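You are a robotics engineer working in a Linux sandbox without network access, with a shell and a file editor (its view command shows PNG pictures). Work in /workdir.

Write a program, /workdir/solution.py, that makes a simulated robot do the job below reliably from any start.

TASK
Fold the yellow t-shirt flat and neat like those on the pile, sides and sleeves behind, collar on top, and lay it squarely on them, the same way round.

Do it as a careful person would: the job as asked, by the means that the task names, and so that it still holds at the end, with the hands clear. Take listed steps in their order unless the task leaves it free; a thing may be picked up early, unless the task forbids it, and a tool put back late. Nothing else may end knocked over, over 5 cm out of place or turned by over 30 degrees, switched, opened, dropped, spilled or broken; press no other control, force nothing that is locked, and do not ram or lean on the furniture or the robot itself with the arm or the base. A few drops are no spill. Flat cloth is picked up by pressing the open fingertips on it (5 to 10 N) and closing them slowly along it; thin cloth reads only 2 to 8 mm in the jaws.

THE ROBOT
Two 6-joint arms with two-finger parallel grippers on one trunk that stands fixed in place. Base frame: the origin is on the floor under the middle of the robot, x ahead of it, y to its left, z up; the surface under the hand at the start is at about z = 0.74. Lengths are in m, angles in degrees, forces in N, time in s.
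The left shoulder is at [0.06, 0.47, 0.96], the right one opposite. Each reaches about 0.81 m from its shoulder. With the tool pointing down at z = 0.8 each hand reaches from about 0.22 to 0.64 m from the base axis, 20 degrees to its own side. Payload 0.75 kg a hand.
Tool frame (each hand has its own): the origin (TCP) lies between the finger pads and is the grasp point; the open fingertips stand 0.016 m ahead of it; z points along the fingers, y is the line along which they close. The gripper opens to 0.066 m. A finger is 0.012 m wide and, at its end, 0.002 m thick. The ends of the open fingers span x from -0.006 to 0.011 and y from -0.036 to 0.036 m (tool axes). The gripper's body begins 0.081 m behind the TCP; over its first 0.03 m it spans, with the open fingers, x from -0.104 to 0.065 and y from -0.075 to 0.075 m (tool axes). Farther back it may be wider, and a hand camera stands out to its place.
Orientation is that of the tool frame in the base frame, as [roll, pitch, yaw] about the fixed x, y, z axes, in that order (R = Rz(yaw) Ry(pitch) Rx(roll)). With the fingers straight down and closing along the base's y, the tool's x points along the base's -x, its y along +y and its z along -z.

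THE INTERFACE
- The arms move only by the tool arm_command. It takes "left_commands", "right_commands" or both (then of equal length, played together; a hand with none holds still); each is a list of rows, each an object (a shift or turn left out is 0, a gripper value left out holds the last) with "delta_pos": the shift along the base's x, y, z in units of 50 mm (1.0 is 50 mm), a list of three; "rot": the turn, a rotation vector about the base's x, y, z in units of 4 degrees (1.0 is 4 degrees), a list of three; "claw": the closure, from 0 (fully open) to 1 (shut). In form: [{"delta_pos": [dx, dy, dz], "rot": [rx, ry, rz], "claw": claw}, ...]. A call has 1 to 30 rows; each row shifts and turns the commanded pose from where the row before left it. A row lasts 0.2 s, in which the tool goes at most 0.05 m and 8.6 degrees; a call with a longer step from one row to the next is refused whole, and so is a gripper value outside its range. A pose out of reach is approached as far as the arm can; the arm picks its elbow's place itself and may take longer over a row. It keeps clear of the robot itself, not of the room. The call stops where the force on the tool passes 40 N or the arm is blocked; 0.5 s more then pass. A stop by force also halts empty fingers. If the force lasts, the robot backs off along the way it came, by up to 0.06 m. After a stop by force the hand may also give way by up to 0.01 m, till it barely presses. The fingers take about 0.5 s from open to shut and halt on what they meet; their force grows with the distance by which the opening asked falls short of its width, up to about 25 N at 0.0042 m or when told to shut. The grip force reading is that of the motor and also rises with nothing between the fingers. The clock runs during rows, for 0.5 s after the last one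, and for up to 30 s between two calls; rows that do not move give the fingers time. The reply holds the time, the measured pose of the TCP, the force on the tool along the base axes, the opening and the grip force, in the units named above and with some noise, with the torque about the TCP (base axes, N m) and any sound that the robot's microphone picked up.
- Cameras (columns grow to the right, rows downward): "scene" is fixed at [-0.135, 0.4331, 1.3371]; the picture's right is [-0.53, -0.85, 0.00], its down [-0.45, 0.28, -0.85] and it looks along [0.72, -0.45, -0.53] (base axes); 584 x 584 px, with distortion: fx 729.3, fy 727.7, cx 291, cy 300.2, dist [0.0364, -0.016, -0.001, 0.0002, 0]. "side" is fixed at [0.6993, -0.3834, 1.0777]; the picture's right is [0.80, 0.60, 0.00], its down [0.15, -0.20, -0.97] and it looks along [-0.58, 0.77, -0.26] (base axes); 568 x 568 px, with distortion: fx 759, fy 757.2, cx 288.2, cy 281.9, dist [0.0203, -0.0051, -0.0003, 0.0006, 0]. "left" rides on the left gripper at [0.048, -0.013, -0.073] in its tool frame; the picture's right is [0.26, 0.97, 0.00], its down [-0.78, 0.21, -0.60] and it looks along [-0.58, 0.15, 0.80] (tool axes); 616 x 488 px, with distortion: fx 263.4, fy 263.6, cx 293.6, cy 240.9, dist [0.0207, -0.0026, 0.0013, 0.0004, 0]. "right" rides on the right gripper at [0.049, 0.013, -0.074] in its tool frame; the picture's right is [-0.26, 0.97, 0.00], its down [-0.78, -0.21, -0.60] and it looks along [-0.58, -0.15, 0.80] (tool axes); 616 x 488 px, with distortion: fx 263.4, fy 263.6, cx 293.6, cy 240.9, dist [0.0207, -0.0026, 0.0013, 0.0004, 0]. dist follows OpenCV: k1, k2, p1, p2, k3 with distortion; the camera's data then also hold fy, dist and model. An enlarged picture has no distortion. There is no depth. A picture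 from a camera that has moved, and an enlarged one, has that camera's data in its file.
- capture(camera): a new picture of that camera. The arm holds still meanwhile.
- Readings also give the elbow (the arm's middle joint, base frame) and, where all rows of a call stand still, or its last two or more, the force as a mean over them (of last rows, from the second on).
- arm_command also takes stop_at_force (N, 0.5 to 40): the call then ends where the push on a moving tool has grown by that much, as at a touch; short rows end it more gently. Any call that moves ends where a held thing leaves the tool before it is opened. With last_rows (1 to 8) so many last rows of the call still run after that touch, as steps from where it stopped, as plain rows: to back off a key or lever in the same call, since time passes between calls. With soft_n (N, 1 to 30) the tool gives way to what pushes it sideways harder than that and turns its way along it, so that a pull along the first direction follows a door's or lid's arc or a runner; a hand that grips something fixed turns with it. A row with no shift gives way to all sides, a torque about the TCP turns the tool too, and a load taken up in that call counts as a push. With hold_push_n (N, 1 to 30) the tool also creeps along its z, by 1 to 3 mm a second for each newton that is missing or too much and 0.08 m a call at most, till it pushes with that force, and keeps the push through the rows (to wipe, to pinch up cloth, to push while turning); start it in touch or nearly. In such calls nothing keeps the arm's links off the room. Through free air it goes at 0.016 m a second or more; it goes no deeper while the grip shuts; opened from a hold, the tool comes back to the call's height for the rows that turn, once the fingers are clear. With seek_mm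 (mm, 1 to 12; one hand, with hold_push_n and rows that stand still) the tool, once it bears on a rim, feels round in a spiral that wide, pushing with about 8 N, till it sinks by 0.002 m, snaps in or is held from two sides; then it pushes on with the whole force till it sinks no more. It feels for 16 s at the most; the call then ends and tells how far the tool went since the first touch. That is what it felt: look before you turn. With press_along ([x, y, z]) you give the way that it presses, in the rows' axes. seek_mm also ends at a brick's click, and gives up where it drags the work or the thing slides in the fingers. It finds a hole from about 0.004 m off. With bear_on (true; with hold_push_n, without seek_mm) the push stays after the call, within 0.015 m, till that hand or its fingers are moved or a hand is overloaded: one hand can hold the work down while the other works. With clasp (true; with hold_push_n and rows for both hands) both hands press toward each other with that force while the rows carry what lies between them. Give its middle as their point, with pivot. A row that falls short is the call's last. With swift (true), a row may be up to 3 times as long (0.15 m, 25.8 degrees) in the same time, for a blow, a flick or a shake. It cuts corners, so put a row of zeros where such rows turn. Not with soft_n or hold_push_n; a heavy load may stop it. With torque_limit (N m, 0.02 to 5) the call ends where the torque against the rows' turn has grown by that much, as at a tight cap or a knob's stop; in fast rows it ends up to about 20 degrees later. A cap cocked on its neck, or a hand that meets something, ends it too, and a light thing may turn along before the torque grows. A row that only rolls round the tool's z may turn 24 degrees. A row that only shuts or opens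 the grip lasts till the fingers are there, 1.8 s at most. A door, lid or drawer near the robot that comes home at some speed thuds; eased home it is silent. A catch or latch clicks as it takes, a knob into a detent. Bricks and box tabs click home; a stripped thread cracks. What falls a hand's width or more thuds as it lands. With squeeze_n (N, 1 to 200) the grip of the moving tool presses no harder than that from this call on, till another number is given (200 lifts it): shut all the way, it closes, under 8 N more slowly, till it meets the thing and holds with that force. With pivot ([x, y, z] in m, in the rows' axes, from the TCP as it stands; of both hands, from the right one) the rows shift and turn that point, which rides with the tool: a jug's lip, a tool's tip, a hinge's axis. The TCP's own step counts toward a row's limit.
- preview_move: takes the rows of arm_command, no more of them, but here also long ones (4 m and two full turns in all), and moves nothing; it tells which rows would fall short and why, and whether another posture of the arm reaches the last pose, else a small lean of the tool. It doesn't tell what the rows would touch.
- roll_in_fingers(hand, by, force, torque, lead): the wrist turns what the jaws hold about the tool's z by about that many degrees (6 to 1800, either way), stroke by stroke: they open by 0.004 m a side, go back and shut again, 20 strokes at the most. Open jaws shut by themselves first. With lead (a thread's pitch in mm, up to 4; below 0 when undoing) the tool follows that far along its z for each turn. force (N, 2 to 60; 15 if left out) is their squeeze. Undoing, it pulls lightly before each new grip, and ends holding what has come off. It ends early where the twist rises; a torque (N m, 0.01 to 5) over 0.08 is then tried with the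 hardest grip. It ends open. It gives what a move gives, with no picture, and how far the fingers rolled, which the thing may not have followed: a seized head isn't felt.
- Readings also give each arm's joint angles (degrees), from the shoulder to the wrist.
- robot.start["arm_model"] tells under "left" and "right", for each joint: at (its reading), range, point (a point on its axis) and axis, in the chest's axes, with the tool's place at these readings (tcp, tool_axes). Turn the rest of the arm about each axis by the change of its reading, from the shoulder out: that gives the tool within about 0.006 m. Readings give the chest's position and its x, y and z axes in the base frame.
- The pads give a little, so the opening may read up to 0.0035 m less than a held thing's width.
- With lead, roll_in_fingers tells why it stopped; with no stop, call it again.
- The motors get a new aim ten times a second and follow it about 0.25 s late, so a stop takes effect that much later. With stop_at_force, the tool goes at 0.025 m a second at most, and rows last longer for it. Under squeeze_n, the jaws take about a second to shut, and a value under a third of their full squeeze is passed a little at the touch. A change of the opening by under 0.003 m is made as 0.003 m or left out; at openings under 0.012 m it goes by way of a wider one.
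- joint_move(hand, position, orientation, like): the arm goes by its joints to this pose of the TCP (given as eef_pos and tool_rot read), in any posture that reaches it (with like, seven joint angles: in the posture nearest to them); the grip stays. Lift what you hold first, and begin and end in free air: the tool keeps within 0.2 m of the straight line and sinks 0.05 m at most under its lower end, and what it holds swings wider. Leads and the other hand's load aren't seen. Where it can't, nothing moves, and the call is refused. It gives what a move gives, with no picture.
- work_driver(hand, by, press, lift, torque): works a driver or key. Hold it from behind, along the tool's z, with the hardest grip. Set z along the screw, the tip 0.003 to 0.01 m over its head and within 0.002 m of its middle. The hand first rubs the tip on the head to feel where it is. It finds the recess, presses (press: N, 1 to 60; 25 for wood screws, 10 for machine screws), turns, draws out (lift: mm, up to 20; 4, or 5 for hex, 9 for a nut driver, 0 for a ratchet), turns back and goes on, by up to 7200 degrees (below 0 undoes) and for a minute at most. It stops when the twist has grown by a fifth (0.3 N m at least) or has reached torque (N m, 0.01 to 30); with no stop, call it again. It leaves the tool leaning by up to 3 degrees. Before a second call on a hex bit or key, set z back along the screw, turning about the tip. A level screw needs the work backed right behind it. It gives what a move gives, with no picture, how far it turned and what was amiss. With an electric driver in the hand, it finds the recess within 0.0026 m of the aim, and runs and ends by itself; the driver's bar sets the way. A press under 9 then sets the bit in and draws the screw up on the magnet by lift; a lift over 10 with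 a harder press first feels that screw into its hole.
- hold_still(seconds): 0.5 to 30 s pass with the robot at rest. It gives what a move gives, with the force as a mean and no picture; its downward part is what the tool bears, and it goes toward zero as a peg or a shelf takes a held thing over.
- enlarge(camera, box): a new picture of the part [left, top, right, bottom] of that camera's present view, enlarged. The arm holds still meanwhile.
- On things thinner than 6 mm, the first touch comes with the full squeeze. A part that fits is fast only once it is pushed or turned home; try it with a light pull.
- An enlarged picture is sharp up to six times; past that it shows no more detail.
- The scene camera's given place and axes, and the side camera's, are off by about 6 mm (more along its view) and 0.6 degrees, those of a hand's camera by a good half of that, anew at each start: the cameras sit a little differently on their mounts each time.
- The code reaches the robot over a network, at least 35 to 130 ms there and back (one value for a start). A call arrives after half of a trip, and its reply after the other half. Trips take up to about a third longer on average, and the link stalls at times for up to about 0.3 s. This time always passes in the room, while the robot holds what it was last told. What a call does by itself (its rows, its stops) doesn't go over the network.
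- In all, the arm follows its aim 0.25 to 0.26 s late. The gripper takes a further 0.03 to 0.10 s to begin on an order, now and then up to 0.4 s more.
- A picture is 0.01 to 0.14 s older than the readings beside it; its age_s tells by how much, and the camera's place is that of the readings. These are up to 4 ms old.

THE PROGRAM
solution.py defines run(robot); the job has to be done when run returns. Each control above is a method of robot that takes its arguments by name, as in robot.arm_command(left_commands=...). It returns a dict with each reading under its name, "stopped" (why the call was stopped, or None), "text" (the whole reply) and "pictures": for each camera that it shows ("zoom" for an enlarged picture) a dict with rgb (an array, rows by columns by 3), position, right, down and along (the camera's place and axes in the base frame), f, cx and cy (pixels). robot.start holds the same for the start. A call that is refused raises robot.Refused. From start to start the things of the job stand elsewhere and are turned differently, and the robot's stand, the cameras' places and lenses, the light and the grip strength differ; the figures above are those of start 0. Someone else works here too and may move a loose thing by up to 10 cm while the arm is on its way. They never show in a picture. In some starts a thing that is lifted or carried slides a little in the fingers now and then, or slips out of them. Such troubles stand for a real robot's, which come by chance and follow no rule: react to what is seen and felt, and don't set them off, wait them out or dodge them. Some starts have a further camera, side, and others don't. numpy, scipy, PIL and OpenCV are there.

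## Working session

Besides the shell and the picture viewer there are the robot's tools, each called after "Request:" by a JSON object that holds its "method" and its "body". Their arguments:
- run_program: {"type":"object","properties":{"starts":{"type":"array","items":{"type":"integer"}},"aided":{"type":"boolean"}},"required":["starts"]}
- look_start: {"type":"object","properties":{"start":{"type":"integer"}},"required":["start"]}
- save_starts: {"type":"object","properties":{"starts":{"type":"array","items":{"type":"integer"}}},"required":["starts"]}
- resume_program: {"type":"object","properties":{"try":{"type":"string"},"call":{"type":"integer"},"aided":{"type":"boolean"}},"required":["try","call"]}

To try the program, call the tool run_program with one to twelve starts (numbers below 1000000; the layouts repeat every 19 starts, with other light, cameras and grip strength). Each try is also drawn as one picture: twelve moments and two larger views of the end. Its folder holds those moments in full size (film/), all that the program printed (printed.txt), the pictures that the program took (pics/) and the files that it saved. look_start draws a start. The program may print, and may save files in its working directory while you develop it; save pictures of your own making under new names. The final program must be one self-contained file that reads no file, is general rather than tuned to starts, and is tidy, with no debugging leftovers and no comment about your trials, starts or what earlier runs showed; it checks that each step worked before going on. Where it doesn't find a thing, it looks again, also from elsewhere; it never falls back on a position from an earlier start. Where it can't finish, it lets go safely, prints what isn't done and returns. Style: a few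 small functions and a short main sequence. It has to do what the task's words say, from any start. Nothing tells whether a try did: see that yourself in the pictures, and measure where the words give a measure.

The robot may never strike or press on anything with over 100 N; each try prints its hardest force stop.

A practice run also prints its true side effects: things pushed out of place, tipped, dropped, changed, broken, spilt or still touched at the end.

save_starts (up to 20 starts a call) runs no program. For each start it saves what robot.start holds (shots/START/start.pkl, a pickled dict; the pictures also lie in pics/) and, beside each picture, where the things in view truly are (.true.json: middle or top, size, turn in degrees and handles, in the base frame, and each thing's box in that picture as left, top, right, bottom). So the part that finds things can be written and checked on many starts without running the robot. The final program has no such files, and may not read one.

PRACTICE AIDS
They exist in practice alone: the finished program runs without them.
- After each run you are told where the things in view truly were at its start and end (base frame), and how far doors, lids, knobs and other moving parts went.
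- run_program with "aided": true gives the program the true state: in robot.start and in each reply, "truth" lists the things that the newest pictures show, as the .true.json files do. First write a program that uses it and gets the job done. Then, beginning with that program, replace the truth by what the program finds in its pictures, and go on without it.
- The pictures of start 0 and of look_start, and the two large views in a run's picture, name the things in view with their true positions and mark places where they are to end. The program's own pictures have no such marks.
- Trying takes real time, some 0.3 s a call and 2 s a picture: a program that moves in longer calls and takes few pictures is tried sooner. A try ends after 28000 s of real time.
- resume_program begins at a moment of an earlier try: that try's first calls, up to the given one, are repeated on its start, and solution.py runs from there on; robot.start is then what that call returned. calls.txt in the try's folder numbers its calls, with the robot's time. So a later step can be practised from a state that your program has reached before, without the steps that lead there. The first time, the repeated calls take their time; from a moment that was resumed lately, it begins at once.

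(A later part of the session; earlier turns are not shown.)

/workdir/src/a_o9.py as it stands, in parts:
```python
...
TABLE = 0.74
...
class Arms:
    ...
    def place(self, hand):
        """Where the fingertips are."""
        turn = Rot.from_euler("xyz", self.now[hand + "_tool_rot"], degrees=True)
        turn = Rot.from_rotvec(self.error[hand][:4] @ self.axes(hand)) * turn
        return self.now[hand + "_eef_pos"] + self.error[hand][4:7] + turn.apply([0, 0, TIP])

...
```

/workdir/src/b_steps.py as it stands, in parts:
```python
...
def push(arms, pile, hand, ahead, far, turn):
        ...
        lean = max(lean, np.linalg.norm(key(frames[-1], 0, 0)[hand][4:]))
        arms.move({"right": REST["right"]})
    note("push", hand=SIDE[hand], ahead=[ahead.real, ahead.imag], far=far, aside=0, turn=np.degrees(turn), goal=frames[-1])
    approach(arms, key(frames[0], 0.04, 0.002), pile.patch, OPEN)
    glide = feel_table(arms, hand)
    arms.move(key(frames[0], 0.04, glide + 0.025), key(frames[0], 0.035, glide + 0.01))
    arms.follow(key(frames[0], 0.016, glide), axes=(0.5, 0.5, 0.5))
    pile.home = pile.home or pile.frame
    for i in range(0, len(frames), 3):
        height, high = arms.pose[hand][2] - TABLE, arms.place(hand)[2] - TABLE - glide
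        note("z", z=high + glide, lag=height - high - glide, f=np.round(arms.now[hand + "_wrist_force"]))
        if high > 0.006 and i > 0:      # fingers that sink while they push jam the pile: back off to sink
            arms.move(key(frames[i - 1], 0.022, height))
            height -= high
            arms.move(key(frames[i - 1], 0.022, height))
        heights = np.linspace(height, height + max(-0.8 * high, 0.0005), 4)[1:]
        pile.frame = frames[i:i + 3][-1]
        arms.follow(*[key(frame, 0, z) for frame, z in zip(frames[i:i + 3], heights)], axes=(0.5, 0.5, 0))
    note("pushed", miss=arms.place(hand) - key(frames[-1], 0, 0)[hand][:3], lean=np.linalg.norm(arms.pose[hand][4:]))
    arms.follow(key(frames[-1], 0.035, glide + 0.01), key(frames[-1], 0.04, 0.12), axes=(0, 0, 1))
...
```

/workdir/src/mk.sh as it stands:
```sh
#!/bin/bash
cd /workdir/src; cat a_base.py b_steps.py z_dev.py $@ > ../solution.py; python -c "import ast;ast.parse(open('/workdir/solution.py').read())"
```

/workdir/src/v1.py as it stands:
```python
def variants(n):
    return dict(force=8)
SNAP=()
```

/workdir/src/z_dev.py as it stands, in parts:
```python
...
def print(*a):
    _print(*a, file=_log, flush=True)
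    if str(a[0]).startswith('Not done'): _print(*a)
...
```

```bash
cd /workdir; python dev/top.py 070 0; for d in runs/070_*/; do echo "$d: $(cat $d/printed.txt)"; done; awk '{printf "%s:%s:%s ", $1,$2,substr($4,1,3)}' runs/070_start234/calls.txt
```

```text
runs/070_start231/: 
runs/070_start232/: 
runs/070_start233/: 
runs/070_start234/: 
runs/070_start235/: 
runs/070_start236/: 
runs/070_start237/: 
runs/070_start239/: 
runs/070_start246/: 
runs/070_start247/: 
runs/070_start258/: 
runs/070_start262/: 
1:1.6:arm 2:1.7:cap 3:1.8:cap 4:3.2:arm 5:3.3:cap 6:3.4:cap 7:4.7:arm 8:4.8:cap 9:4.9:cap 10:7.5:arm 11:7.6:cap 12:7.8:cap 13:10.6:arm 14:10.7:cap 15:10.8:cap 16:12.0:arm 17:12.8:arm 18:13.6:arm 19:15.0:arm 20:16.0:arm 21:19.4:arm 22:20.8:arm 23:22.2:arm 24:27.8:arm 25:29.8:arm 26:32.9:arm 27:36.3:arm 28:37.3:arm 29:38.9:arm 30:41.9:arm 31:42.0:cap 32:42.1:cap 33:43.5:arm 34:43.6:cap 35:43.8:cap 36:45.1:arm 37:45.2:cap 38:45.3:cap 39:47.9:arm 40:48.0:cap 41:48.1:cap 42:49.5:arm 43:50.3:arm 44:51.1:arm 45:52.7:arm 46:53.7:arm 47:59.5:arm 48:60.7:arm 49:64.1:arm 50:64.2:cap 51:64.3:cap 52:65.6:arm 53:65.7:cap 54:65.8:cap 55:67.2:arm 56:67.3:cap 57:67.4:cap 58:69.6:arm 59:70.8:arm 60:70.9:cap 61:72.1:arm 62:72.2:cap 63:73.4:arm 64:73.5:cap 65:76.2:arm 66:76.3:cap 67:77.6:arm 68:78.4:arm 69:79.2:arm 70:80.6:arm 71:81.6:arm 72:82.6:arm 73:83.6:arm 74:84.4:arm 75:85.6:arm 76:86.8:arm 77:88.0:arm 78:89.0:arm 79:90.4:arm 80:92.4:arm 81:92.5:cap 82:93.7:arm 83:93.8:cap 84:95.0:arm 85:95.1:cap 86:97.9:arm 87:98.0:cap 88:99.2:arm 89:100.1:arm 90:101.5:arm 91:102.5:arm 92:103.5:arm 93:104.5:arm 94:105.5:arm 95:106.5:arm 96:107.3:arm 97:108.6:arm 98:109.8:arm 99:111.0:arm 100:112.2:arm 101:113.4:arm 102:114.6:arm 103:115.9:arm 104:117.2:arm 105:118.6:arm 106:121.0:arm 107:121.1:cap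 108:122.5:arm 109:122.6:cap 110:124.0:arm 111:124.1:cap 112:126.2:arm 113:129.0:arm 114:129.1:cap 115:131.7:arm 116:133.9:arm 117:134.0:cap 118:134.1:cap 119:135.6:arm 120:135.7:cap 121:135.8:cap 122:137.0:arm 123:137.1:cap 124:137.2:cap 125:141.2:arm 126:141.3:cap 127:141.4:cap 128:142.6:arm 129:143.4:arm 130:144.2:arm 131:145.6:arm 132:146.6:arm 133:147.6:arm 134:149.6:arm 135:154.4:arm 136:157.4:arm 137:160.0:arm 138:161.0:arm 139:163.1:arm 140:164.7:arm 141:167.7:arm 142:169.9:arm 143:170.0:cap 144:171.2:arm 145:171.3:cap 146:172.7:arm 147:172.8:cap 148:179.4:arm 149:181.4:arm 150:181.6:cap 151:183.0:arm 152:183.1:cap 153:184.3:arm 154:184.4:cap 155:185.4:arm 156:185.5:cap 157:186.8:arm 158:186.8:cap 159:188.3:arm 160:188.4:cap 161:190.6:arm 162:194.0:arm 163:194.1:cap 164:195.3:arm 165:196.1:arm 166:196.9:arm 167:198.3:arm 168:199.3:arm 169:200.3:arm 170:201.1:arm 171:202.3:arm 172:203.5:arm 173:204.3:arm 174:205.1:arm 175:206.2:arm 176:209.8:arm 177:211.6:arm 178:211.7:cap 179:213.0:arm 180:213.1:cap 181:214.3:arm 182:214.4:cap 183:218.4:arm 184:218.5:cap 185:219.7:arm 186:220.5:arm 187:221.9:arm 188:222.9:arm 189:223.9:arm 190:224.7:arm 191:225.9:arm 192:227.1:arm 193:228.3:arm 194:229.5:arm 195:230.9:arm 196:234.5:arm 197:234.6:cap 198:235.8:arm 199:235.9:cap 200:237.1:arm 201:237.2:cap 202:240.9:arm 203:241.0:cap 204:242.2:arm 205:243.0:arm 206:243.8:arm 207:245.2:arm 208:246.2:arm 209:247.2:arm 210:248.0:arm 211:249.3:arm 212:250.5:arm 213:251.7:arm 214:252.7:arm 215:254.1:arm 216:258.7:arm 217:258.8:cap 218:260.0:arm 219:260.1:cap 220:261.3:arm 221:261.4:cap 222:262.9:arm 
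```

View /workdir/pics/m.png

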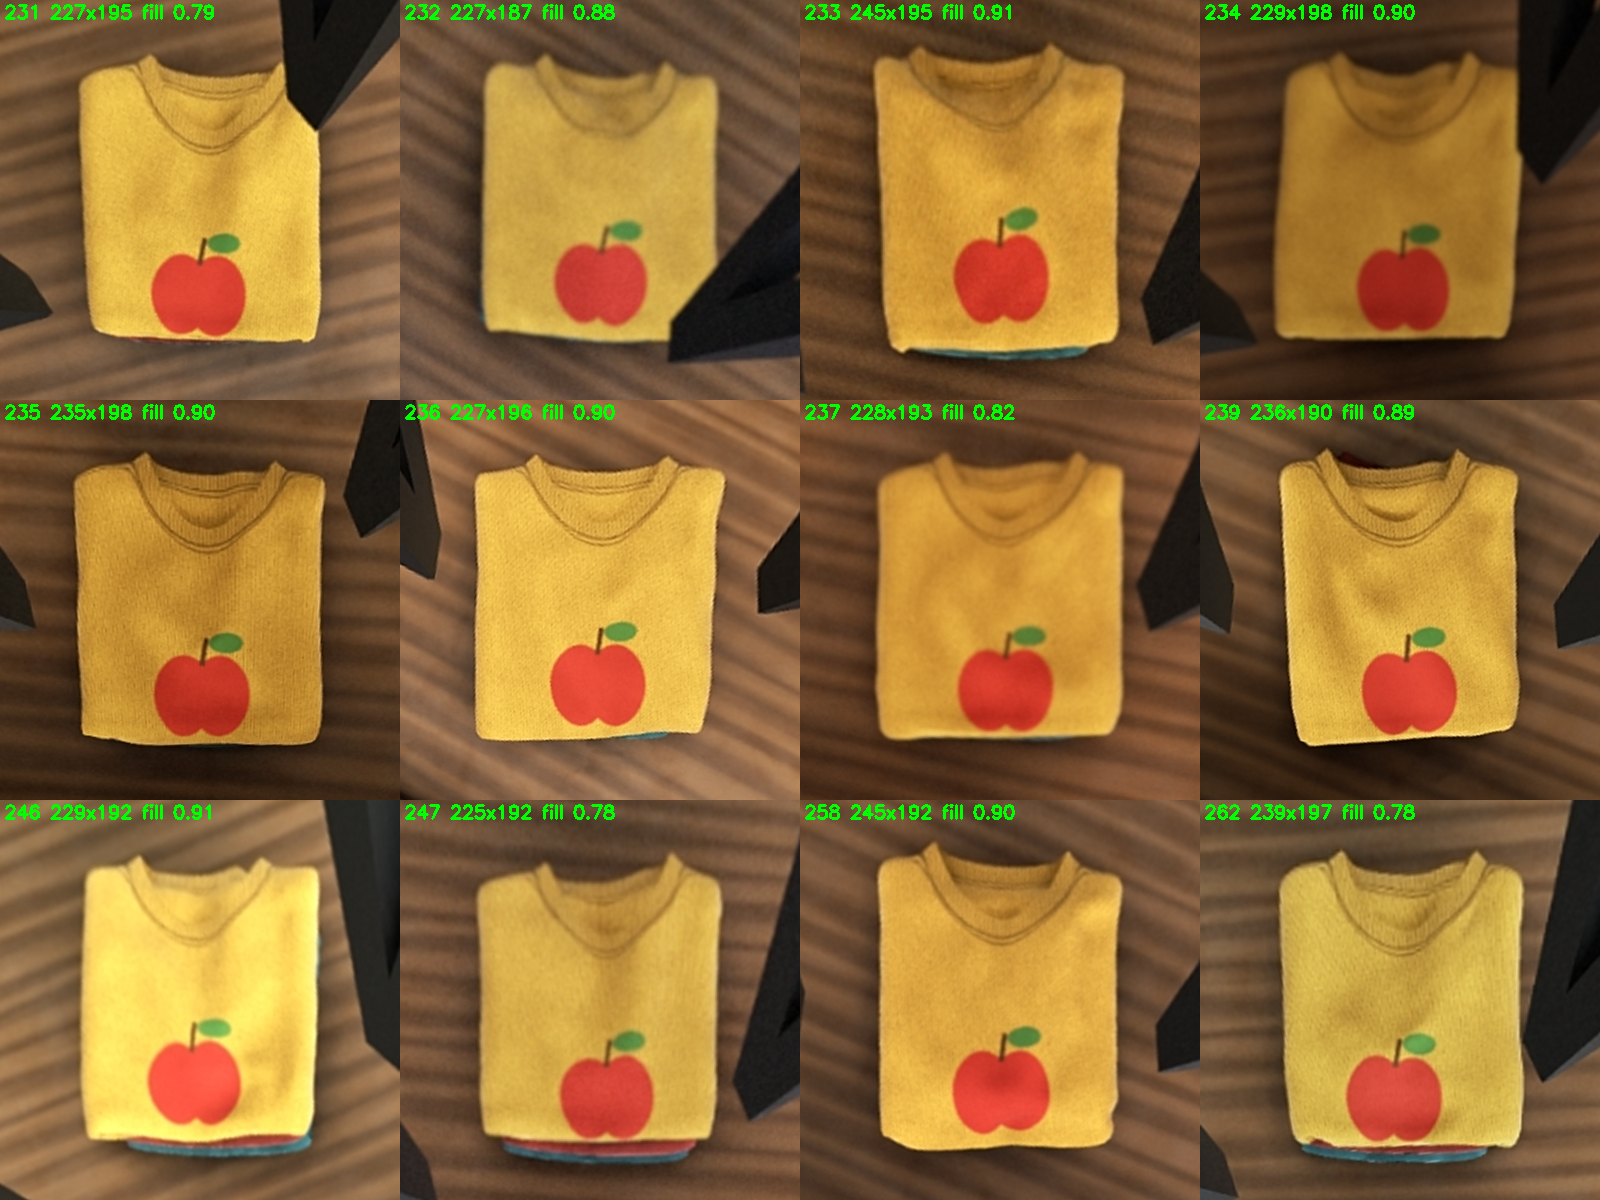

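```bash
cd /workdir; for f in $(grep -l "again: stopped in row" runs/0[4-6]*/log.txt); do echo "== $f"; grep -B9 "again: stopped in row" $f | grep -v "TRUE\|PILE\|FULL" | cut -c1-210; done
```

```text
== runs/042_start59/log.txt
#146 t167 result: shirt=(0.380 -0.133 -13.6) length=0.2393 width=0.198
#146 t167 plan: cost=7.8429 arcs=[[-0.0,-1.0,0.0909,4.4994],[-0.0,-1.0,0.35,19.5732]]
#147 t169 push: hand=1.0 ahead=[-0.0,-1.0] far=0.0909 aside=0.0 turn=4.4994 goal=(0.361 -0.213 -13.7)
#153 t177 z0: z=0.0166
#155 t179 z: z=0.0169 lag=0.0006 f=[-6.0,10.0,9.0]
   NOTE stopped in row 3 (left hand): the force on the tool passed its limit at 40 N #156 [[0.427, -0.015, 0.768]]
#156 t180 again: stopped in row 3 (left hand): the force on the tool passed its limit at 40 N (the readings are from after the stop); the commanded pose is now the measured one:
#163 t189 result: shirt=(0.380 -0.133 -13.6) length=0.2416 width=0.1983
#163 t189 plan: cost=7.8547 arcs=[[-0.0,-1.0,0.0915,4.6858],[-0.0,-1.0,0.35,18.0273]]
#164 t192 push: hand=1.0 ahead=[-0.0,-1.0] far=0.0915 aside=0.0 turn=4.6858 goal=(0.361 -0.213 -13.4)
#169 t199 z0: z=0.0159
#171 t201 z: z=0.0155 lag=0.0025 f=[-4.0,7.0,5.0]
   NOTE stopped in row 3 (left hand): the force on the tool passed its limit at 40 N #172 [[0.42, -0.029, 0.768]]
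#172 t202 again: stopped in row 3 (left hand): the force on the tool passed its limit at 40 N (the readings are from after the stop); the commanded pose is now the measured one:
#179 t211 result: shirt=(0.378 -0.138 -12.7) length=0.2394 width=0.1975
#179 t211 plan: cost=7.8261 arcs=[[-0.0,-1.0,0.0856,4.107],[-0.0,-1.0,0.35,18.0253]]
#180 t214 push: hand=1.0 ahead=[-0.0,-1.0] far=0.0856 aside=0.0 turn=4.107 goal=(0.361 -0.213 -13.2)
#185 t221 z0: z=0.0156
#187 t222 z: z=0.0157 lag=0.0027 f=[-7.0,11.0,12.0]
   NOTE stopped in row 3 (left hand): the force on the tool passed its limit at 40 N #188 [[0.428, -0.012, 0.768]]
#188 t224 again: stopped in row 3 (left hand): the force on the tool passed its limit at 40 N (the readings are from after the stop); the commanded pose is now the measured one:
#195 t232 result: shirt=(0.378 -0.138 -12.5) length=0.24 width=0.1976
#195 t232 plan: cost=7.8266 arcs=[[-0.0,-1.0,0.0853,3.7772],[-0.0,-1.0,0.35,17.8513]]
#196 t235 push: hand=1.0 ahead=[-0.0,-1.0] far=0.0853 aside=0.0 turn=3.7772 goal=(0.361 -0.213 -13.3)
#201 t242 z0: z=0.0155
   NOTE stopped in row 1 (left hand): the force on the tool passed its limit at 40 N #203 [[0.423, 0.002, 0.768]]
#203 t244 again: stopped in row 1 (left hand): the force on the tool passed its limit at 40 N (the readings are from after the stop); the commanded pose is now the measured one:
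== runs/043_start90/log.txt
#168 t192 plan: cost=11.8962 arcs=[[-0.0,-1.0,0.1317,37.3565],[-0.0,-1.0,0.2504,-20.0626],[0.0,1.0,0.0659,-14.9006]]
#169 t194 push: hand=1.0 ahead=[-0.0,-1.0] far=0.1317 aside=0.0 turn=37.3565 goal=(0.374 -0.253 15.5)
#176 t203 z0: z=0.0058
#178 t205 z: z=0.0117 lag=0.0035 f=[-6.0,5.0,3.0]
#179 t206 z: z=0.013 lag=0.0027 f=[5.0,2.0,8.0]
#180 t207 z: z=0.0166 lag=-0.0004 f=[-2.0,8.0,5.0]
   NOTE stopped in row 3 (left hand): the force on the tool passed its limit at 40 N #181 [[0.32, -0.12, 0.771]]
#181 t208 again: stopped in row 3 (left hand): the force on the tool passed its limit at 40 N (the readings are from after the stop); the commanded pose is now the measured one:
== runs/044_start120/log.txt
#150 t177 plan: cost=11.7129 arcs=[[-0.0,-1.0,0.1322,37.8801],[-0.0,-1.0,0.0725,4.7791],[-0.0,-1.0,0.1706,-38.3627]]
#151 t180 push: hand=1.0 ahead=[-0.0,-1.0] far=0.1322 aside=0.0 turn=37.8801 goal=(0.412 -0.251 20.2)
#157 t188 z0: z=0.005
#159 t190 z: z=0.0118 lag=0.0034 f=[-6.0,4.0,2.0]
#160 t191 z: z=0.0116 lag=0.0042 f=[5.0,2.0,7.0]
#161 t193 z: z=0.0153 lag=0.001 f=[-4.0,10.0,6.0]
#162 t194 z: z=0.0187 lag=-0.0019 f=[-5.0,12.0,9.0]
   NOTE stopped in row 1 (left hand): the force on the tool passed its limit at 40 N #165 [[0.338, -0.142, 0.762]]
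#165 t196 again: stopped in row 1 (left hand): the force on the tool passed its limit at 40 N (the readings are from after the stop); the commanded pose is now the measured one:
== runs/045_start2/log.txt
#169 t177 pinch: widths=[0.0,0.0] miss=[[0.015,0.0361,0.162],[0.0393,-0.0521,0.1321]]
   NOTE right hand out of reach, approached as far as the arm can: row 1 (row 1: joint 6 at its end (1 is at the shoulder); short by 0.008 m and 5.0 degrees) #170 [[0.546, 0.051, 0.919], [0.429, -0.02, 0.89]]
   NOTE right hand out of reach, approached as far as the arm can: row 2 (row 2: joint 6 at its end (1 is at the shoulder); short by 0.0 m and 0.0 degrees) #173 [[0.547, 0.053, 0.897], [0.429, -0.016, 0.867]]
   NOTE right hand out of reach, approached as far as the arm can: row 2 (row 2: joint 6 at its end (1 is at the shoulder); short by 0.0 m and 0.0 degrees) #174 [[0.547, 0.053, 0.893], [0.43, -0.016, 0.862]]
   NOTE right hand out of reach, approached as far as the arm can: row 2 (row 2: joint 6 at its end (1 is at the shoulder); short by 0.0 m and 0.0 degrees) #175 [[0.548, 0.053, 0.888], [0.43, -0.016, 0.857]]
#176 t185 pinch: widths=[0.0,0.0] miss=[[0.0165,0.0369,0.1225],[0.0413,-0.0464,0.0926]]
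   NOTE right hand out of reach, approached as far as the arm can: row 1 (row 1: joint 6 at its end (1 is at the shoulder); short by 0.006 m and 5.0 degrees) #177 [[0.546, 0.052, 0.878], [0.429, -0.015, 0.85]]
   NOTE the right wrist leant on something, up to 27 N #180 [[0.537, 0.04, 0.859], [0.43, -0.014, 0.827]]
   NOTE stopped in row 1 (right hand): the arm was blocked (hand on the other arm); the commanded pose is now the measured one #180 [[0.537, 0.04, 0.859], [0.43, -0.014, 0.827]]
#180 t190 again: stopped in row 1 (right hand): the arm was blocked (hand on the other arm); the commanded pose is now the measured one:
== runs/049_start114/log.txt
#153 t180 plan: cost=11.8611 arcs=[[-0.0,-1.0,0.108,30.935],[-0.0,-1.0,0.1499,-2.1232],[1.0,0.0,0.0856,-9.1454]]
#154 t183 push: hand=1.0 ahead=[-0.0,-1.0] far=0.108 aside=0.0 turn=30.935 goal=(0.399 -0.224 11.3)
#161 t192 z0: z=0.0037
#163 t194 z: z=0.0102 lag=0.0039 f=[-6.0,6.0,1.0]
#164 t195 z: z=0.0116 lag=0.0031 f=[5.0,-0.0,7.0]
#165 t196 z: z=0.016 lag=-0.0009 f=[-4.0,12.0,9.0]
   NOTE stopped in row 3 (left hand): the force on the tool passed its limit at 40 N #168 [[0.356, -0.092, 0.758]]
#168 t199 again: stopped in row 3 (left hand): the force on the tool passed its limit at 40 N (the readings are from after the stop); the commanded pose is now the measured one:
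```

```bash
cd /workdir; python - <<'E'
import glob,re,numpy as np
n=0;ev=[]
for f in sorted(glob.glob('runs/05[3-9]_*/log.txt')+glob.glob('runs/06[0-1]_*/log.txt')):
    T=open(f).read()
    for blk in T.split(' push: ')[1:]:
        hand=blk[5:9]; blk=re.split(r' (?:pile|result): ',blk)[0]
        z0=re.search(r'z0: z=(\S+)',blk)
        if not z0: continue
        zs=[(float(a),float(b),eval(c)) for a,b,c in re.findall(r' z: z=(\S+) lag=(\S+) f=(\S+)',blk)]
        g=max(float(z0[1])+0.006,0.005); n+=1
        if any(z-g>0.006 for z,_,_ in zs[1:]):
            print(f[5:-8],hand,'glide %.0f'%(g*1e3),' '.join('%.0f/%.0f/%.0f,%.0f'%(1e3*(z-g),1e3*l,np.hypot(*F[:2]),F[2]) for z,l,F in zs), 'STOP' if 'stopped' in blk else '')
print(n)
E
```

```text
059_start173 -1.0 glide 9 -5/8/4,-1 -1/8/4,-3 3/5/5,-2 4/4/4,-3 7/2/4,-2 -2/4/4,-3 -1/5/3,-2 1/4/1,-1 5/0/5,7 
059_start173 -1.0 glide 8 -6/14/10,-1 -2/14/9,-3 3/11/7,-3 8/6/7,-1 1/6/6,-3 4/4/4,-3 6/2/5,-2 -1/3/5,-2 
059_start174 -1.0 glide 6 -6/14/9,-2 -3/15/8,-2 1/13/6,-4 3/11/7,-3 7/9/6,-1 
059_start175 -1.0 glide 10 -5/10/7,-1 -2/11/4,-4 1/10/5,-3 3/7/4,-3 3/9/4,-3 3/8/1,-2 7/5/4,2 
059_start175 -1.0 glide 10 -6/14/11,0 -4/17/8,-4 0/16/8,-3 2/14/6,-3 8/9/6,0 
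059_start176 -1.0 glide 5 -7/12/7,-1 -5/16/8,-4 1/14/6,-2 1/14/7,-4 4/12/6,-2 7/10/6,2 -1/11/2,-2 
061_start177 -1.0 glide 6 -6/13/7,-2 -5/16/10,-4 2/13/8,-3 7/9/7,-2 
061_start179 -1.0 glide 8 -5/11/13,1 -3/13/9,-3 2/10/8,-2 5/8/6,-4 7/6/6,-2 
061_start180 -1.0 glide 12 -6/13/9,0 -3/14/7,-4 2/11/6,-3 3/11/6,-2 6/8/6,-2 1/8/6,-3 2/8/5,-3 
061_start181 -1.0 glide 7 -6/13/11,-0 -1/13/9,-3 3/10/8,-4 6/7/7,-3 10/3/6,0 0/3/5,-3 
061_start200 -1.0 glide 6 -6/12/11,-1 -2/13/8,-3 2/11/7,-3 5/9/8,-2 9/5/5,-2 1/4/5,-3 
061_start202 -1.0 glide 9 -5/11/5,-2 -2/12/6,-2 1/11/5,-2 4/9/5,-2 4/9/4,-3 6/8/4,-2 7/8/4,-2 5/3/4,4 4/5/4,2 
061_start202 -1.0 glide 11 -7/14/10,-1 -1/14/9,-3 3/11/7,-4 7/7/7,-0 -0/8/6,-2 4/4/5,-2 6/2/5,2 
061_start206 -1.0 glide 5 -6/13/11,1 -3/15/8,-2 1/14/7,-3 2/13/6,-3 3/12/6,-3 6/10/6,-3 0/10/7,-4 1/10/5,-3 
60
```

```bash
cd /workdir; python - <<'E'
import glob,re,numpy as np
for f in sorted(glob.glob('runs/04[3-9]_*/log.txt')+glob.glob('runs/05*_*/log.txt')+glob.glob('runs/06[0-1]_*/log.txt')):
    T=open(f).read()
    for blk in T.split(' push: ')[1:]:
        hand=blk[5:9]; head=blk.split('\n')[0]; blk=re.split(r' (?:pile|result): ',blk)[0]
        z0=re.search(r'z0: z=(\S+)',blk)
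        if not z0: continue
        zs=[(float(a),float(b),eval(c)) for a,b,c in re.findall(r' z: z=(\S+) lag=(\S+) f=(\S+)',blk)]
        g=max(float(z0[1])+0.006,0.005)
        lean=re.search(r'lean=(\S+)',blk)
        if hand.startswith('1.0') and zs:
            print(f[5:-8].replace('start',''),'t%4.0f'%float(re.search(r'turn=(\S+)',head)[1]),'g%2.0f'%(g*1e3),'L%s'%(lean[1][:2] if lean else '--'),' '.join('%.0f/%.0f/%.0f'%(1e3*(z-g),1e3*l,F[2]) for z,l,F in zs), 'STOP' if 'stopped' in blk else '')
E
```

```text
043_105 t   7 g12 L21 0/4/2 0/4/1 -0/6/1 
043_59 t   4 g22 L37 -0/6/1 2/5/4 5/2/8 
043_62 t  38 g12 L37 2/2/2 -1/6/2 3/2/8 6/-0/8 
043_76 t  16 g11 L23 -0/6/1 -0/7/2 -1/8/2 
043_84 t   1 g11 L37 -0/6/2 -1/7/2 -1/8/2 
043_85 t  24 g 7 L19 0/4/2 -1/6/3 -2/8/2 
043_87 t  35 g 9 L29 -0/3/2 -0/4/2 -2/6/2 -1/6/2 
043_88 t   5 g15 L37 -2/9/2 0/8/3 
043_90 t  37 g12 L-- -0/4/3 1/3/8 5/-0/5 STOP
043_92 t  24 g14 L22 -1/6/2 -0/6/3 -1/7/1 
043_97 t   3 g20 L37 1/5/2 2/4/4 5/1/6 
043_99 t  27 g14 L22 -0/4/2 -1/4/2 -2/6/2 
044_110 t  22 g12 L20 1/6/2 1/7/3 -1/9/2 
044_111 t  26 g14 L22 -0/6/1 1/5/2 -1/8/2 
044_112 t  26 g13 L22 -1/5/2 -0/5/1 -0/6/1 
044_113 t  29 g16 L27 -1/8/1 -1/8/2 -2/10/2 
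044_114 t  34 g10 L30 0/4/2 -5/9/-0 1/7/2 
044_115 t  38 g12 L37 -1/6/2 -6/12/-1 -2/13/1 8/4/5 
044_116 t   2 g19 L37 -0/6/2 2/5/3 6/1/7 
044_117 t  39 g16 L37 -2/5/2 -2/7/0 -1/7/2 -2/9/2 
044_118 t  39 g16 L36 -1/6/3 -3/8/-1 -0/8/3 5/3/7 
044_119 t  37 g14 L37 0/5/2 -2/8/5 1/7/2 3/5/4 
044_120 t  38 g11 L-- 1/3/2 1/4/7 4/1/6 8/-2/9 STOP
044_121 t   9 g10 L17 1/5/2 -1/6/1 
046_122 t   1 g12 L30 1/5/2 0/6/1 
046_123 t  27 g 6 L20 1/4/1 0/5/1 -1/7/1 
046_124 t   6 g10 L20 -1/7/1 -1/8/2 
046_125 t  33 g 9 L27 -1/4/2 -2/6/2 -1/6/3 
046_126 t   9 g14 L30 1/5/3 0/6/2 
046_127 t  34 g10 L30 -0/4/2 -0/5/2 -0/5/2 
046_128 t  35 g10 L28 -1/6/2 -2/7/-1 -0/7/3 -2/9/2 
046_129 t  29 g15 L29 -1/7/1 -2/9/1 -1/10/2 
046_130 t  23 g14 L23 -1/5/2 -2/7/2 -1/7/2 
046_131 t  27 g12 L23 -2/6/3 -1/6/2 1/5/2 
046_132 t  30 g14 L26 1/3/2 -1/6/1 -1/7/2 
046_133 t  34 g10 L30 1/3/2 1/4/2 5/-0/6 
049_110 t  31 g14 L29 2/5/2 -5/12/-2 3/8/2 
049_111 t  25 g14 L22 0/5/1 1/5/3 -1/7/2 
049_112 t  24 g13 L23 -1/4/0 -1/4/2 -2/6/1 
049_114 t  31 g10 L-- 1/4/1 2/3/7 6/-1/9 STOP
049_116 t   6 g17 L29 0/6/2 -0/7/1 0/7/2 
049_117 t  34 g15 L30 -2/7/1 -2/9/3 -2/11/3 
049_118 t  25 g15 L27 -1/8/2 -6/14/-0 -2/15/1 
049_119 t  28 g12 L26 1/5/2 -0/6/1 5/2/6 
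049_120 t  31 g10 L27 1/4/2 2/3/1 -1/6/1 
049_122 t   1 g12 L30 1/5/2 -0/6/2 
049_124 t   5 g11 L26 0/4/1 1/4/2 
049_130 t  22 g14 L20 -1/7/2 1/6/3 -0/7/2 
050_135 t  11 g16 L22 1/6/2 0/7/1 1/7/1 
050_136 t  28 g12 L21 -3/9/2 -1/9/2 -1/11/1 
050_137 t  22 g16 L25 -0/7/1 -6/14/2 2/10/2 
050_139 t  26 g11 L23 1/3/1 2/3/6 0/6/3 
050_141 t   7 g12 L21 1/5/2 0/6/2 
050_143 t   7 g11 L21 0/4/2 1/4/2 
050_147 t  27 g11 L19 -0/7/1 -0/7/1 -1/8/1 
050_148 t  26 g13 L22 2/3/2 0/5/1 -0/6/2 
050_149 t  27 g14 L21 1/4/2 -0/6/2 1/5/1 
050_150 t  18 g11 L20 -1/8/0 -3/10/2 
050_151 t  23 g14 L23 0/6/1 -0/7/1 -2/9/2 
050_152 t  27 g10 L22 -1/8/2 -1/8/2 -2/11/3 
051_134 t  23 g 8 L21 1/3/1 0/4/1 -1/6/3 
051_138 t  22 g 8 L19 2/3/2 0/5/2 -1/6/2 
051_140 t   7 g10 L21 0/4/1 2/3/3 
051_142 t  25 g 5 L21 1/3/2 -0/5/2 -1/6/2 
051_144 t  29 g 8 L22 -0/4/2 -1/5/2 -2/7/2 
051_145 t  11 g13 L22 1/5/2 -1/8/1 
051_146 t  27 g 9 L22 -2/8/1 -1/9/2 -1/10/2 
051_154 t  11 g16 L22 -1/8/2 -2/9/1 -0/9/1 
051_155 t  24 g12 L19 -1/5/2 -1/6/1 -0/6/1 
051_158 t  27 g10 L22 1/5/1 0/6/1 -0/6/2 
051_167 t  23 g13 L23 1/5/2 0/7/3 0/7/3 
051_168 t  26 g13 L21 1/4/1 0/5/2 -1/7/1 
052_153 t  24 g 8 L20 -1/5/2 -2/7/2 -2/8/2 
052_156 t  24 g14 L26 0/6/2 -3/10/-1 3/7/2 
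052_157 t  21 g 9 L18 -0/6/2 -1/7/2 
052_159 t   8 g11 L20 -0/5/1 -1/6/2 -0/7/1 
052_160 t  10 g10 L18 0/4/1 -0/6/2 
052_162 t   6 g 8 L21 -0/6/2 -1/7/2 
052_163 t  30 g 9 L22 -1/6/2 -2/8/2 -1/9/2 
052_164 t  11 g12 L22 0/6/2 -1/8/3 
052_170 t  27 g14 L25 1/5/2 -1/7/1 -1/8/2 
052_171 t  20 g 7 L19 1/4/2 -0/6/3 -1/7/2 
052_187 t  26 g13 L22 0/5/1 0/6/2 -1/7/1 
059_169 t  20 g10 L22 1/3/1 1/3/2 
059_172 t  22 g 8 L21 -1/6/1 -2/8/2 -1/8/1 
059_173 t   8 g16 L22 -3/10/2 -0/10/1 
059_174 t  26 g12 L21 1/3/2 -1/5/2 -2/7/2 
059_175 t  27 g12 L21 -1/5/1 -1/6/2 -1/7/2 
059_176 t  25 g10 L22 1/4/2 2/4/2 -1/7/2 
061_177 t  25 g11 L19 2/2/1 -0/5/2 -1/6/1 
061_178 t   6 g 9 L20 2/3/1 1/5/3 
061_179 t   5 g10 L22 1/3/2 -0/5/2 
061_180 t  26 g 7 L20 0/5/2 0/6/2 1/6/2 
061_181 t   7 g11 L19 0/5/2 2/4/2 
061_200 t   6 g11 L21 1/4/2 1/4/1 
061_202 t  12 g13 L22 -3/8/2 0/8/3 
061_206 t  25 g14 L20 -0/5/2 1/4/1 0/5/2 
```

```bash
cd /workdir; python - <<'E'
import glob,re,numpy as np,collections
C=collections.Counter();n=0
for f in sorted(glob.glob('runs/04[3-9]_*/log.txt')+glob.glob('runs/05*_*/log.txt')+glob.glob('runs/06[0-1]_*/log.txt')):
    T=open(f).read()
    for blk in T.split(' push: ')[1:]:
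        hand=blk[5:9]; head=blk.split('\n')[0]; blk=re.split(r' (?:pile|result): ',blk)[0]
        z0=re.search(r'z0: z=(\S+)',blk)
        if not z0: continue
        zs=[(float(a),float(b),eval(c)) for a,b,c in re.findall(r' z: z=(\S+) lag=(\S+) f=(\S+)',blk)]
        g=max(float(z0[1])+0.006,0.005)
        if hand.startswith('-1.0') and zs:
            n+=1
            for z in zs: C[z[2][2]]+=1
            if max(F[2] for _,_,F in zs)>=5:
              print(f[5:-8].replace('start',''),re.search(r'ahead=(\S+)',head)[1],'t%4.0f'%float(re.search(r'turn=(\S+)',head)[1]),'g%2.0f'%(g*1e3),' '.join('%.0f/%.0f/%.0f'%(1e3*(z-g),1e3*l,F[2]) for z,l,F in zs), 'STOP' if 'stopped' in blk else '')
print(n,sorted(C.items()))
E
```

```text
043_85 [0.0,1.0] t -33 g 9 -2/4/2 -6/9/5 -3/11/-4 
059_173 [0.0,1.0] t -24 g 9 -5/8/-1 -1/8/-3 3/5/-2 4/4/-3 7/2/-2 -2/4/-3 -1/5/-2 1/4/-1 5/0/7 
349 [(-5.0, 3), (-4.0, 188), (-3.0, 468), (-2.0, 279), (-1.0, 148), (0.0, 147), (1.0, 172), (2.0, 229), (3.0, 59), (4.0, 11), (5.0, 1), (7.0, 1)]
```

```bash
cd /workdir; python - <<'E'
p='src/b_steps.py'; s=open(p).read()
old='''    for i in range(0, len(frames), 3):
        height, high ='''
new='''    for i in range(0, len(frames), 3):
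        if arms.now[hand + "_wrist_force"][2] > 4.5:    # the fingers bear on the table again: glide higher
            glide = arms.place(hand)[2] - TABLE + 0.004
        height, high ='''
assert old in s
open(p,'w').write(s.replace(old,new))
E
bash src/mk.sh v1.py
```

```text
(no output)
```

Request:
{"method": "run_program", "body": {"starts": [228,234,114,120,133,202], "aided": true}}

```text
start 228: the program ran to its end; ended at 249 s after 217 calls; force stops 0; side effects: none; picture: runs/071_start228/film.png
truly, at the start (base frame, m): yellow t-shirt middle [0.449, 0.12, 0.742], its own corners (two of the hem, then the upper outer ends) [[0.229, 0.302, 0.742], [0.207, -0.03, 0.742], [0.547, -0.139, 0.743], [0.58, 0.365, 0.743]], the middle of its top edge [0.652, 0.107, 0.742], 100% lying open; folded red t-shirt middle [0.517, -0.366, 0.771], turned -92.0 degrees; folded teal t-shirt middle [0.515, -0.365, 0.75], turned -95.0 degrees
truly, at the end (base frame, m): yellow t-shirt middle [0.499, -0.353, 0.792], its own corners (two of the hem, then the upper outer ends) [[0.577, -0.339, 0.783], [0.595, -0.384, 0.783], [0.545, -0.312, 0.791], [0.511, -0.398, 0.783]], the middle of its top edge [0.619, -0.352, 0.783], 30% lying open; folded red t-shirt middle [0.508, -0.355, 0.771], turned -92.0 degrees; folded teal t-shirt middle [0.51, -0.354, 0.75], turned -91.0 degrees

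start 234: the program ran to its end; ended at 259 s after 221 calls; force stops 0; side effects: none; picture: runs/071_start234/film.png
truly, at the start (base frame, m): yellow t-shirt middle [0.447, -0.054, 0.742], its own corners (two of the hem, then the upper outer ends) [[0.211, 0.105, 0.742], [0.221, -0.228, 0.742], [0.57, -0.303, 0.743], [0.554, 0.202, 0.743]], the middle of its top edge [0.65, -0.048, 0.742], 100% lying open; folded red t-shirt middle [0.458, -0.489, 0.771], turned -108.0 degrees; folded teal t-shirt middle [0.457, -0.484, 0.75], turned -111.0 degrees
truly, at the end (base frame, m): yellow t-shirt middle [0.44, -0.483, 0.793], its own corners (two of the hem, then the upper outer ends) [[0.533, -0.488, 0.783], [0.525, -0.528, 0.783], [0.481, -0.439, 0.791], [0.472, -0.536, 0.783]], the middle of its top edge [0.55, -0.522, 0.783], 29% lying open; folded red t-shirt middle [0.45, -0.481, 0.771], turned -106.0 degrees; folded teal t-shirt middle [0.457, -0.484, 0.75], turned -105.0 degrees

start 114: the program ran to its end; ended at 249 s after 213 calls; force stops 0; side effects: none; picture: runs/071_start114/film.png
truly, at the start (base frame, m): yellow t-shirt middle [0.449, 0.12, 0.742], its own corners (two of the hem, then the upper outer ends) [[0.229, 0.302, 0.742], [0.207, -0.03, 0.742], [0.547, -0.139, 0.743], [0.58, 0.365, 0.743]], the middle of its top edge [0.652, 0.107, 0.742], 100% lying open; folded red t-shirt middle [0.517, -0.366, 0.771], turned -92.0 degrees; folded teal t-shirt middle [0.515, -0.365, 0.75], turned -95.0 degrees
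truly, at the end (base frame, m): yellow t-shirt middle [0.511, -0.359, 0.792], its own corners (two of the hem, then the upper outer ends) [[0.61, -0.319, 0.783], [0.613, -0.376, 0.783], [0.555, -0.308, 0.791], [0.544, -0.4, 0.783]], the middle of its top edge [0.623, -0.357, 0.786], 28% lying open; folded red t-shirt middle [0.51, -0.358, 0.771], turned -88.0 degrees; folded teal t-shirt middle [0.513, -0.356, 0.75], turned -90.0 degrees

start 120: the program ran to its end; ended at 262 s after 213 calls; force stops 0; side effects: none; picture: runs/071_start120/film.png
truly, at the start (base frame, m): yellow t-shirt middle [0.447, -0.054, 0.742], its own corners (two of the hem, then the upper outer ends) [[0.211, 0.105, 0.742], [0.221, -0.228, 0.742], [0.57, -0.303, 0.743], [0.554, 0.202, 0.743]], the middle of its top edge [0.65, -0.048, 0.742], 100% lying open; folded red t-shirt middle [0.458, -0.489, 0.771], turned -108.0 degrees; folded teal t-shirt middle [0.457, -0.484, 0.75], turned -111.0 degrees
truly, at the end (base frame, m): yellow t-shirt middle [0.439, -0.484, 0.792], its own corners (two of the hem, then the upper outer ends) [[0.541, -0.483, 0.783], [0.53, -0.527, 0.783], [0.48, -0.442, 0.796], [0.452, -0.529, 0.783]], the middle of its top edge [0.545, -0.522, 0.79], 28% lying open; folded red t-shirt middle [0.452, -0.486, 0.771], turned -108.0 degrees; folded teal t-shirt middle [0.458, -0.488, 0.75], turned -108.0 degrees

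start 133: the program ran to its end; ended at 249 s after 215 calls; force stops 1, the hardest at 40 N; side effects: none; picture: runs/071_start133/film.png
truly, at the start (base frame, m): yellow t-shirt middle [0.449, 0.121, 0.742], its own corners (two of the hem, then the upper outer ends) [[0.229, 0.302, 0.742], [0.207, -0.03, 0.742], [0.547, -0.139, 0.743], [0.58, 0.365, 0.743]], the middle of its top edge [0.652, 0.107, 0.742], 100% lying open
truly, at the end (base frame, m): yellow t-shirt middle [0.512, -0.362, 0.793], its own corners (two of the hem, then the upper outer ends) [[0.615, -0.328, 0.783], [0.611, -0.402, 0.791], [0.555, -0.314, 0.791], [0.543, -0.401, 0.783]], the middle of its top edge [0.62, -0.372, 0.788], 28% lying open; folded red t-shirt middle [0.511, -0.363, 0.771], turned -89.0 degrees; folded teal t-shirt middle [0.513, -0.363, 0.75], turned -90.0 degrees

start 202: the program ran to its end; ended at 223 s after 179 calls; force stops 0; side effects: none; picture: runs/071_start202/film.png
truly, at the start (base frame, m): yellow t-shirt middle [0.414, -0.043, 0.742], its own corners (two of the hem, then the upper outer ends) [[0.186, 0.128, 0.742], [0.179, -0.205, 0.742], [0.524, -0.298, 0.743], [0.534, 0.207, 0.743]], the middle of its top edge [0.617, -0.047, 0.742], 100% lying open; folded red t-shirt middle [0.433, -0.473, 0.771], turned -66.0 degrees; folded teal t-shirt middle [0.43, -0.472, 0.75], turned -68.0 degrees
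truly, at the end (base frame, m): yellow t-shirt middle [0.429, -0.477, 0.793], its own corners (two of the hem, then the upper outer ends) [[0.509, -0.43, 0.783], [0.521, -0.476, 0.783], [0.465, -0.456, 0.797], [0.473, -0.498, 0.782]], the middle of its top edge [0.54, -0.447, 0.783], 30% lying open; folded red t-shirt middle [0.442, -0.467, 0.771], turned -72.0 degrees; folded teal t-shirt middle [0.441, -0.465, 0.75], turned -72.0 degrees
```

```bash
cd /workdir; python - <<'E'
import glob,re,numpy as np
for f in sorted(glob.glob('runs/071_*/log.txt')):
    T=open(f).read()
    for blk in T.split(' push: ')[1:]:
        hand=blk[5:9]; head=blk.split('\n')[0]; blk=re.split(r' (?:pile|result): ',blk)[0]
        z0=re.search(r'z0: z=(\S+)',blk)
        if not z0: continue
        zs=[(float(a),float(b),eval(c)) for a,b,c in re.findall(r' z: z=(\S+) lag=(\S+) f=(\S+)',blk)]
        g=max(float(z0[1])+0.006,0.005)
        lean=re.search(r'lean=(\S+)',blk)
        print(f[5:-8].replace('start',''),hand,'t%4.0f'%float(re.search(r'turn=(\S+)',head)[1]),'g%2.0f'%(g*1e3),'L%s'%(lean[1][:2] if lean else '--'),' '.join('%.0f/%.0f/%.0f'%(1e3*(z-g),1e3*l,F[2]) for z,l,F in zs), 'STOP' if 'stopped' in blk else '')
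E
grep -B12 -A8 "again" runs/071_start133/log.txt | grep -v "TRUE\|FULL" | cut -c1-220
```

```text
071_114 -1.0 t  -0 g 7 L14 -5/13/-0 -2/14/-2 -4/18/-3 3/13/-3 
071_114 -1.0 t -20 g 8 L14 -1/2/2 -4/5/6 -3/8/-2 1/7/1 3/5/2 3/5/1 
071_114 1.0  t  35 g11 L31 1/3/2 1/3/4 5/-0/6 9/-2/7 
071_114 -1.0 t  -9 g 8 L14 -6/12/-1 -1/12/-3 0/12/-4 2/10/-4 
071_114 -1.0 t  -7 g 7 L14 -3/4/1 -1/5/2 
071_120 -1.0 t   0 g 8 L14 0/7/0 -6/14/-2 1/12/-4 5/8/-2 
071_120 -1.0 t  -4 g10 L14 -1/1/1 -4/4/-3 -0/4/-3 0/4/-1 3/2/2 3/2/2 3/3/3 2/4/2 
071_120 1.0  t  25 g10 L22 -1/7/1 -1/7/2 -1/8/1 
071_120 -1.0 t  16 g10 L14 -5/13/-2 -3/14/-3 1/13/-2 3/11/-2 
071_120 -1.0 t -38 g 9 L14 -6/10/2 -1/10/-1 5/4/2 7/4/2 
071_133 -1.0 t   0 g 7 L14 -1/6/2 -2/8/1 -7/14/-2 -1/14/-4 
071_133 -1.0 t -21 g 8 L14 -1/2/1 -4/6/-1 -3/8/-4 -0/7/-1 3/5/5 6/5/2 
071_133 1.0  t  36 g10 L-- 1/4/2 -6/11/0 1/9/2 9/1/4 STOP
071_133 -1.0 t  -4 g 8 L14 -6/10/-0 -4/13/-2 1/12/-3 2/11/-2 
071_133 -1.0 t  -6 g 7 L14 -1/2/2 -3/5/3 
071_202 -1.0 t -40 g 8 L14 -5/11/1 -2/12/-3 1/11/-4 3/10/-3 5/8/-3 6/7/-1 5/3/3 2/6/2 4/5/2 
071_202 1.0  t  11 g14 L22 -1/6/2 -1/7/2 
071_202 -1.0 t  25 g10 L14 -6/11/-0 -5/15/-3 3/10/-4 8/6/1 -1/8/-4 -0/8/-3 4/4/-2 
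071_228 -1.0 t  -2 g 5 L14 -6/13/1 -2/14/-1 -3/17/-4 2/14/-3 
071_228 -1.0 t -22 g 8 L14 -0/1/2 -4/5/0 -3/7/-4 -1/8/-1 4/4/2 4/4/2 
071_228 1.0  t  36 g 8 L33 0/4/2 -4/9/1 1/7/2 1/8/3 
071_228 -1.0 t  -9 g 8 L14 -6/13/-0 -4/15/-3 1/13/-3 2/12/-4 
071_228 -1.0 t  -9 g 7 L14 -2/4/2 -1/5/1 -2/6/2 
071_234 -1.0 t   1 g 6 L14 -0/5/1 -6/11/-1 -2/12/-4 1/10/-2 
071_234 -1.0 t  -6 g 8 L14 -0/1/3 -2/4/-2 -2/5/-3 -1/6/-1 1/4/3 2/4/2 3/3/2 3/4/1 
071_234 1.0  t  22 g11 L19 0/5/1 2/4/1 1/5/2 
071_234 -1.0 t  28 g 8 L14 -5/12/-1 -1/12/-3 4/8/-2 7/5/-3 
071_234 -1.0 t -40 g 7 L14 -2/7/1 -4/10/-2 4/6/2 5/5/7 7/7/5 
#152 t177 result: shirt=(0.414 -0.121 -22.2) length=0.226 width=0.1917
   PILE [([0.408, -0.12], -20.0), ([0.414, -0.127], -20.0)]
#152 t177 plan: cost=28.2232 arcs=[[-0.0,-1.0,0.1268,36.3273],[-0.0,-1.0,0.3039,11.8815],[0.0,1.0,0.1606,-38.6587]]
#153 t180 push: hand=1.0 ahead=[-0.0,-1.0] far=0.1268 aside=0.0 turn=36.3273 goal=(0.401 -0.245 16.2)
#159 t188 z0: z=0.004
#161 t190 z: z=0.011 lag=0.0039 f=[-6.0,6.0,2.0]
#162 t191 z: z=0.0045 lag=0.0109 f=[6.0,-5.0,0.0]
#163 t192 z: z=0.0106 lag=0.0092 f=[-4.0,5.0,2.0]
#164 t193 z: z=0.0191 lag=0.0013 f=[-4.0,8.0,4.0]
   NOTE stopped in row 1 (left hand): the force on the tool passed its limit at 40 N #167 [[0.331, -0.128, 0.758]]
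#167 t196 again: stopped in row 1 (left hand): the force on the tool passed its limit at 40 N (the readings are from after the stop); the commanded pose is now the measured one:
#174 t203 result: shirt=(0.422 -0.218 8.9) length=0.2239 width=0.1916
   PILE [([0.416, -0.217], 11.0), ([0.426, -0.211], 9.0)]
#174 t203 plan: cost=7.9114 arcs=[[-0.0,-1.0,0.1492,-4.2148],[1.0,0.0,0.0757,-8.7149]]
#174 t203 push: hand=-1.0 ahead=[-0.0,-1.0] far=0.1492 aside=0.0 turn=-4.2148 goal=(0.436 -0.368 6.9)
#181 t213 z0: z=0.0025
#183 t215 z: z=0.0029 lag=0.0103 f=[4.0,9.0,-0.0]
#184 t216 z: z=0.0043 lag=0.0133 f=[6.0,7.0,-2.0]
```

```bash
cd /workdir; cp src/b_o9.py src/b_steps.py; cp src/final_068.py solution.py; md5sum solution.py runs/068_start219/solution.py runs/070_start262/solution.py; python -c "import ast; ast.parse(open('solution.py').read()); print('parses')"; grep -nE "note\(|open\(|imwrite|pickle|truth" solution.py; tail -12 solution.py
```

```text
d0536d3644271669842bc58f550dba88  solution.py
d0536d3644271669842bc58f550dba88  runs/068_start219/solution.py
d0536d3644271669842bc58f550dba88  runs/070_start262/solution.py
parses


def run(robot):
    arms = Arms(robot)
    pile = Pile(arms)
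    folded = (attempt(fold_in_half, arms)
              and attempt(turn_shirt, arms)
              and attempt(fold_onto_pile, arms, pile)
              and attempt(pat_flat, arms, pile))
    attempt(return_pile, arms, pile)
    if not folded:
        print("Not done: the yellow t-shirt doesn't lie neatly folded on the pile.")
```

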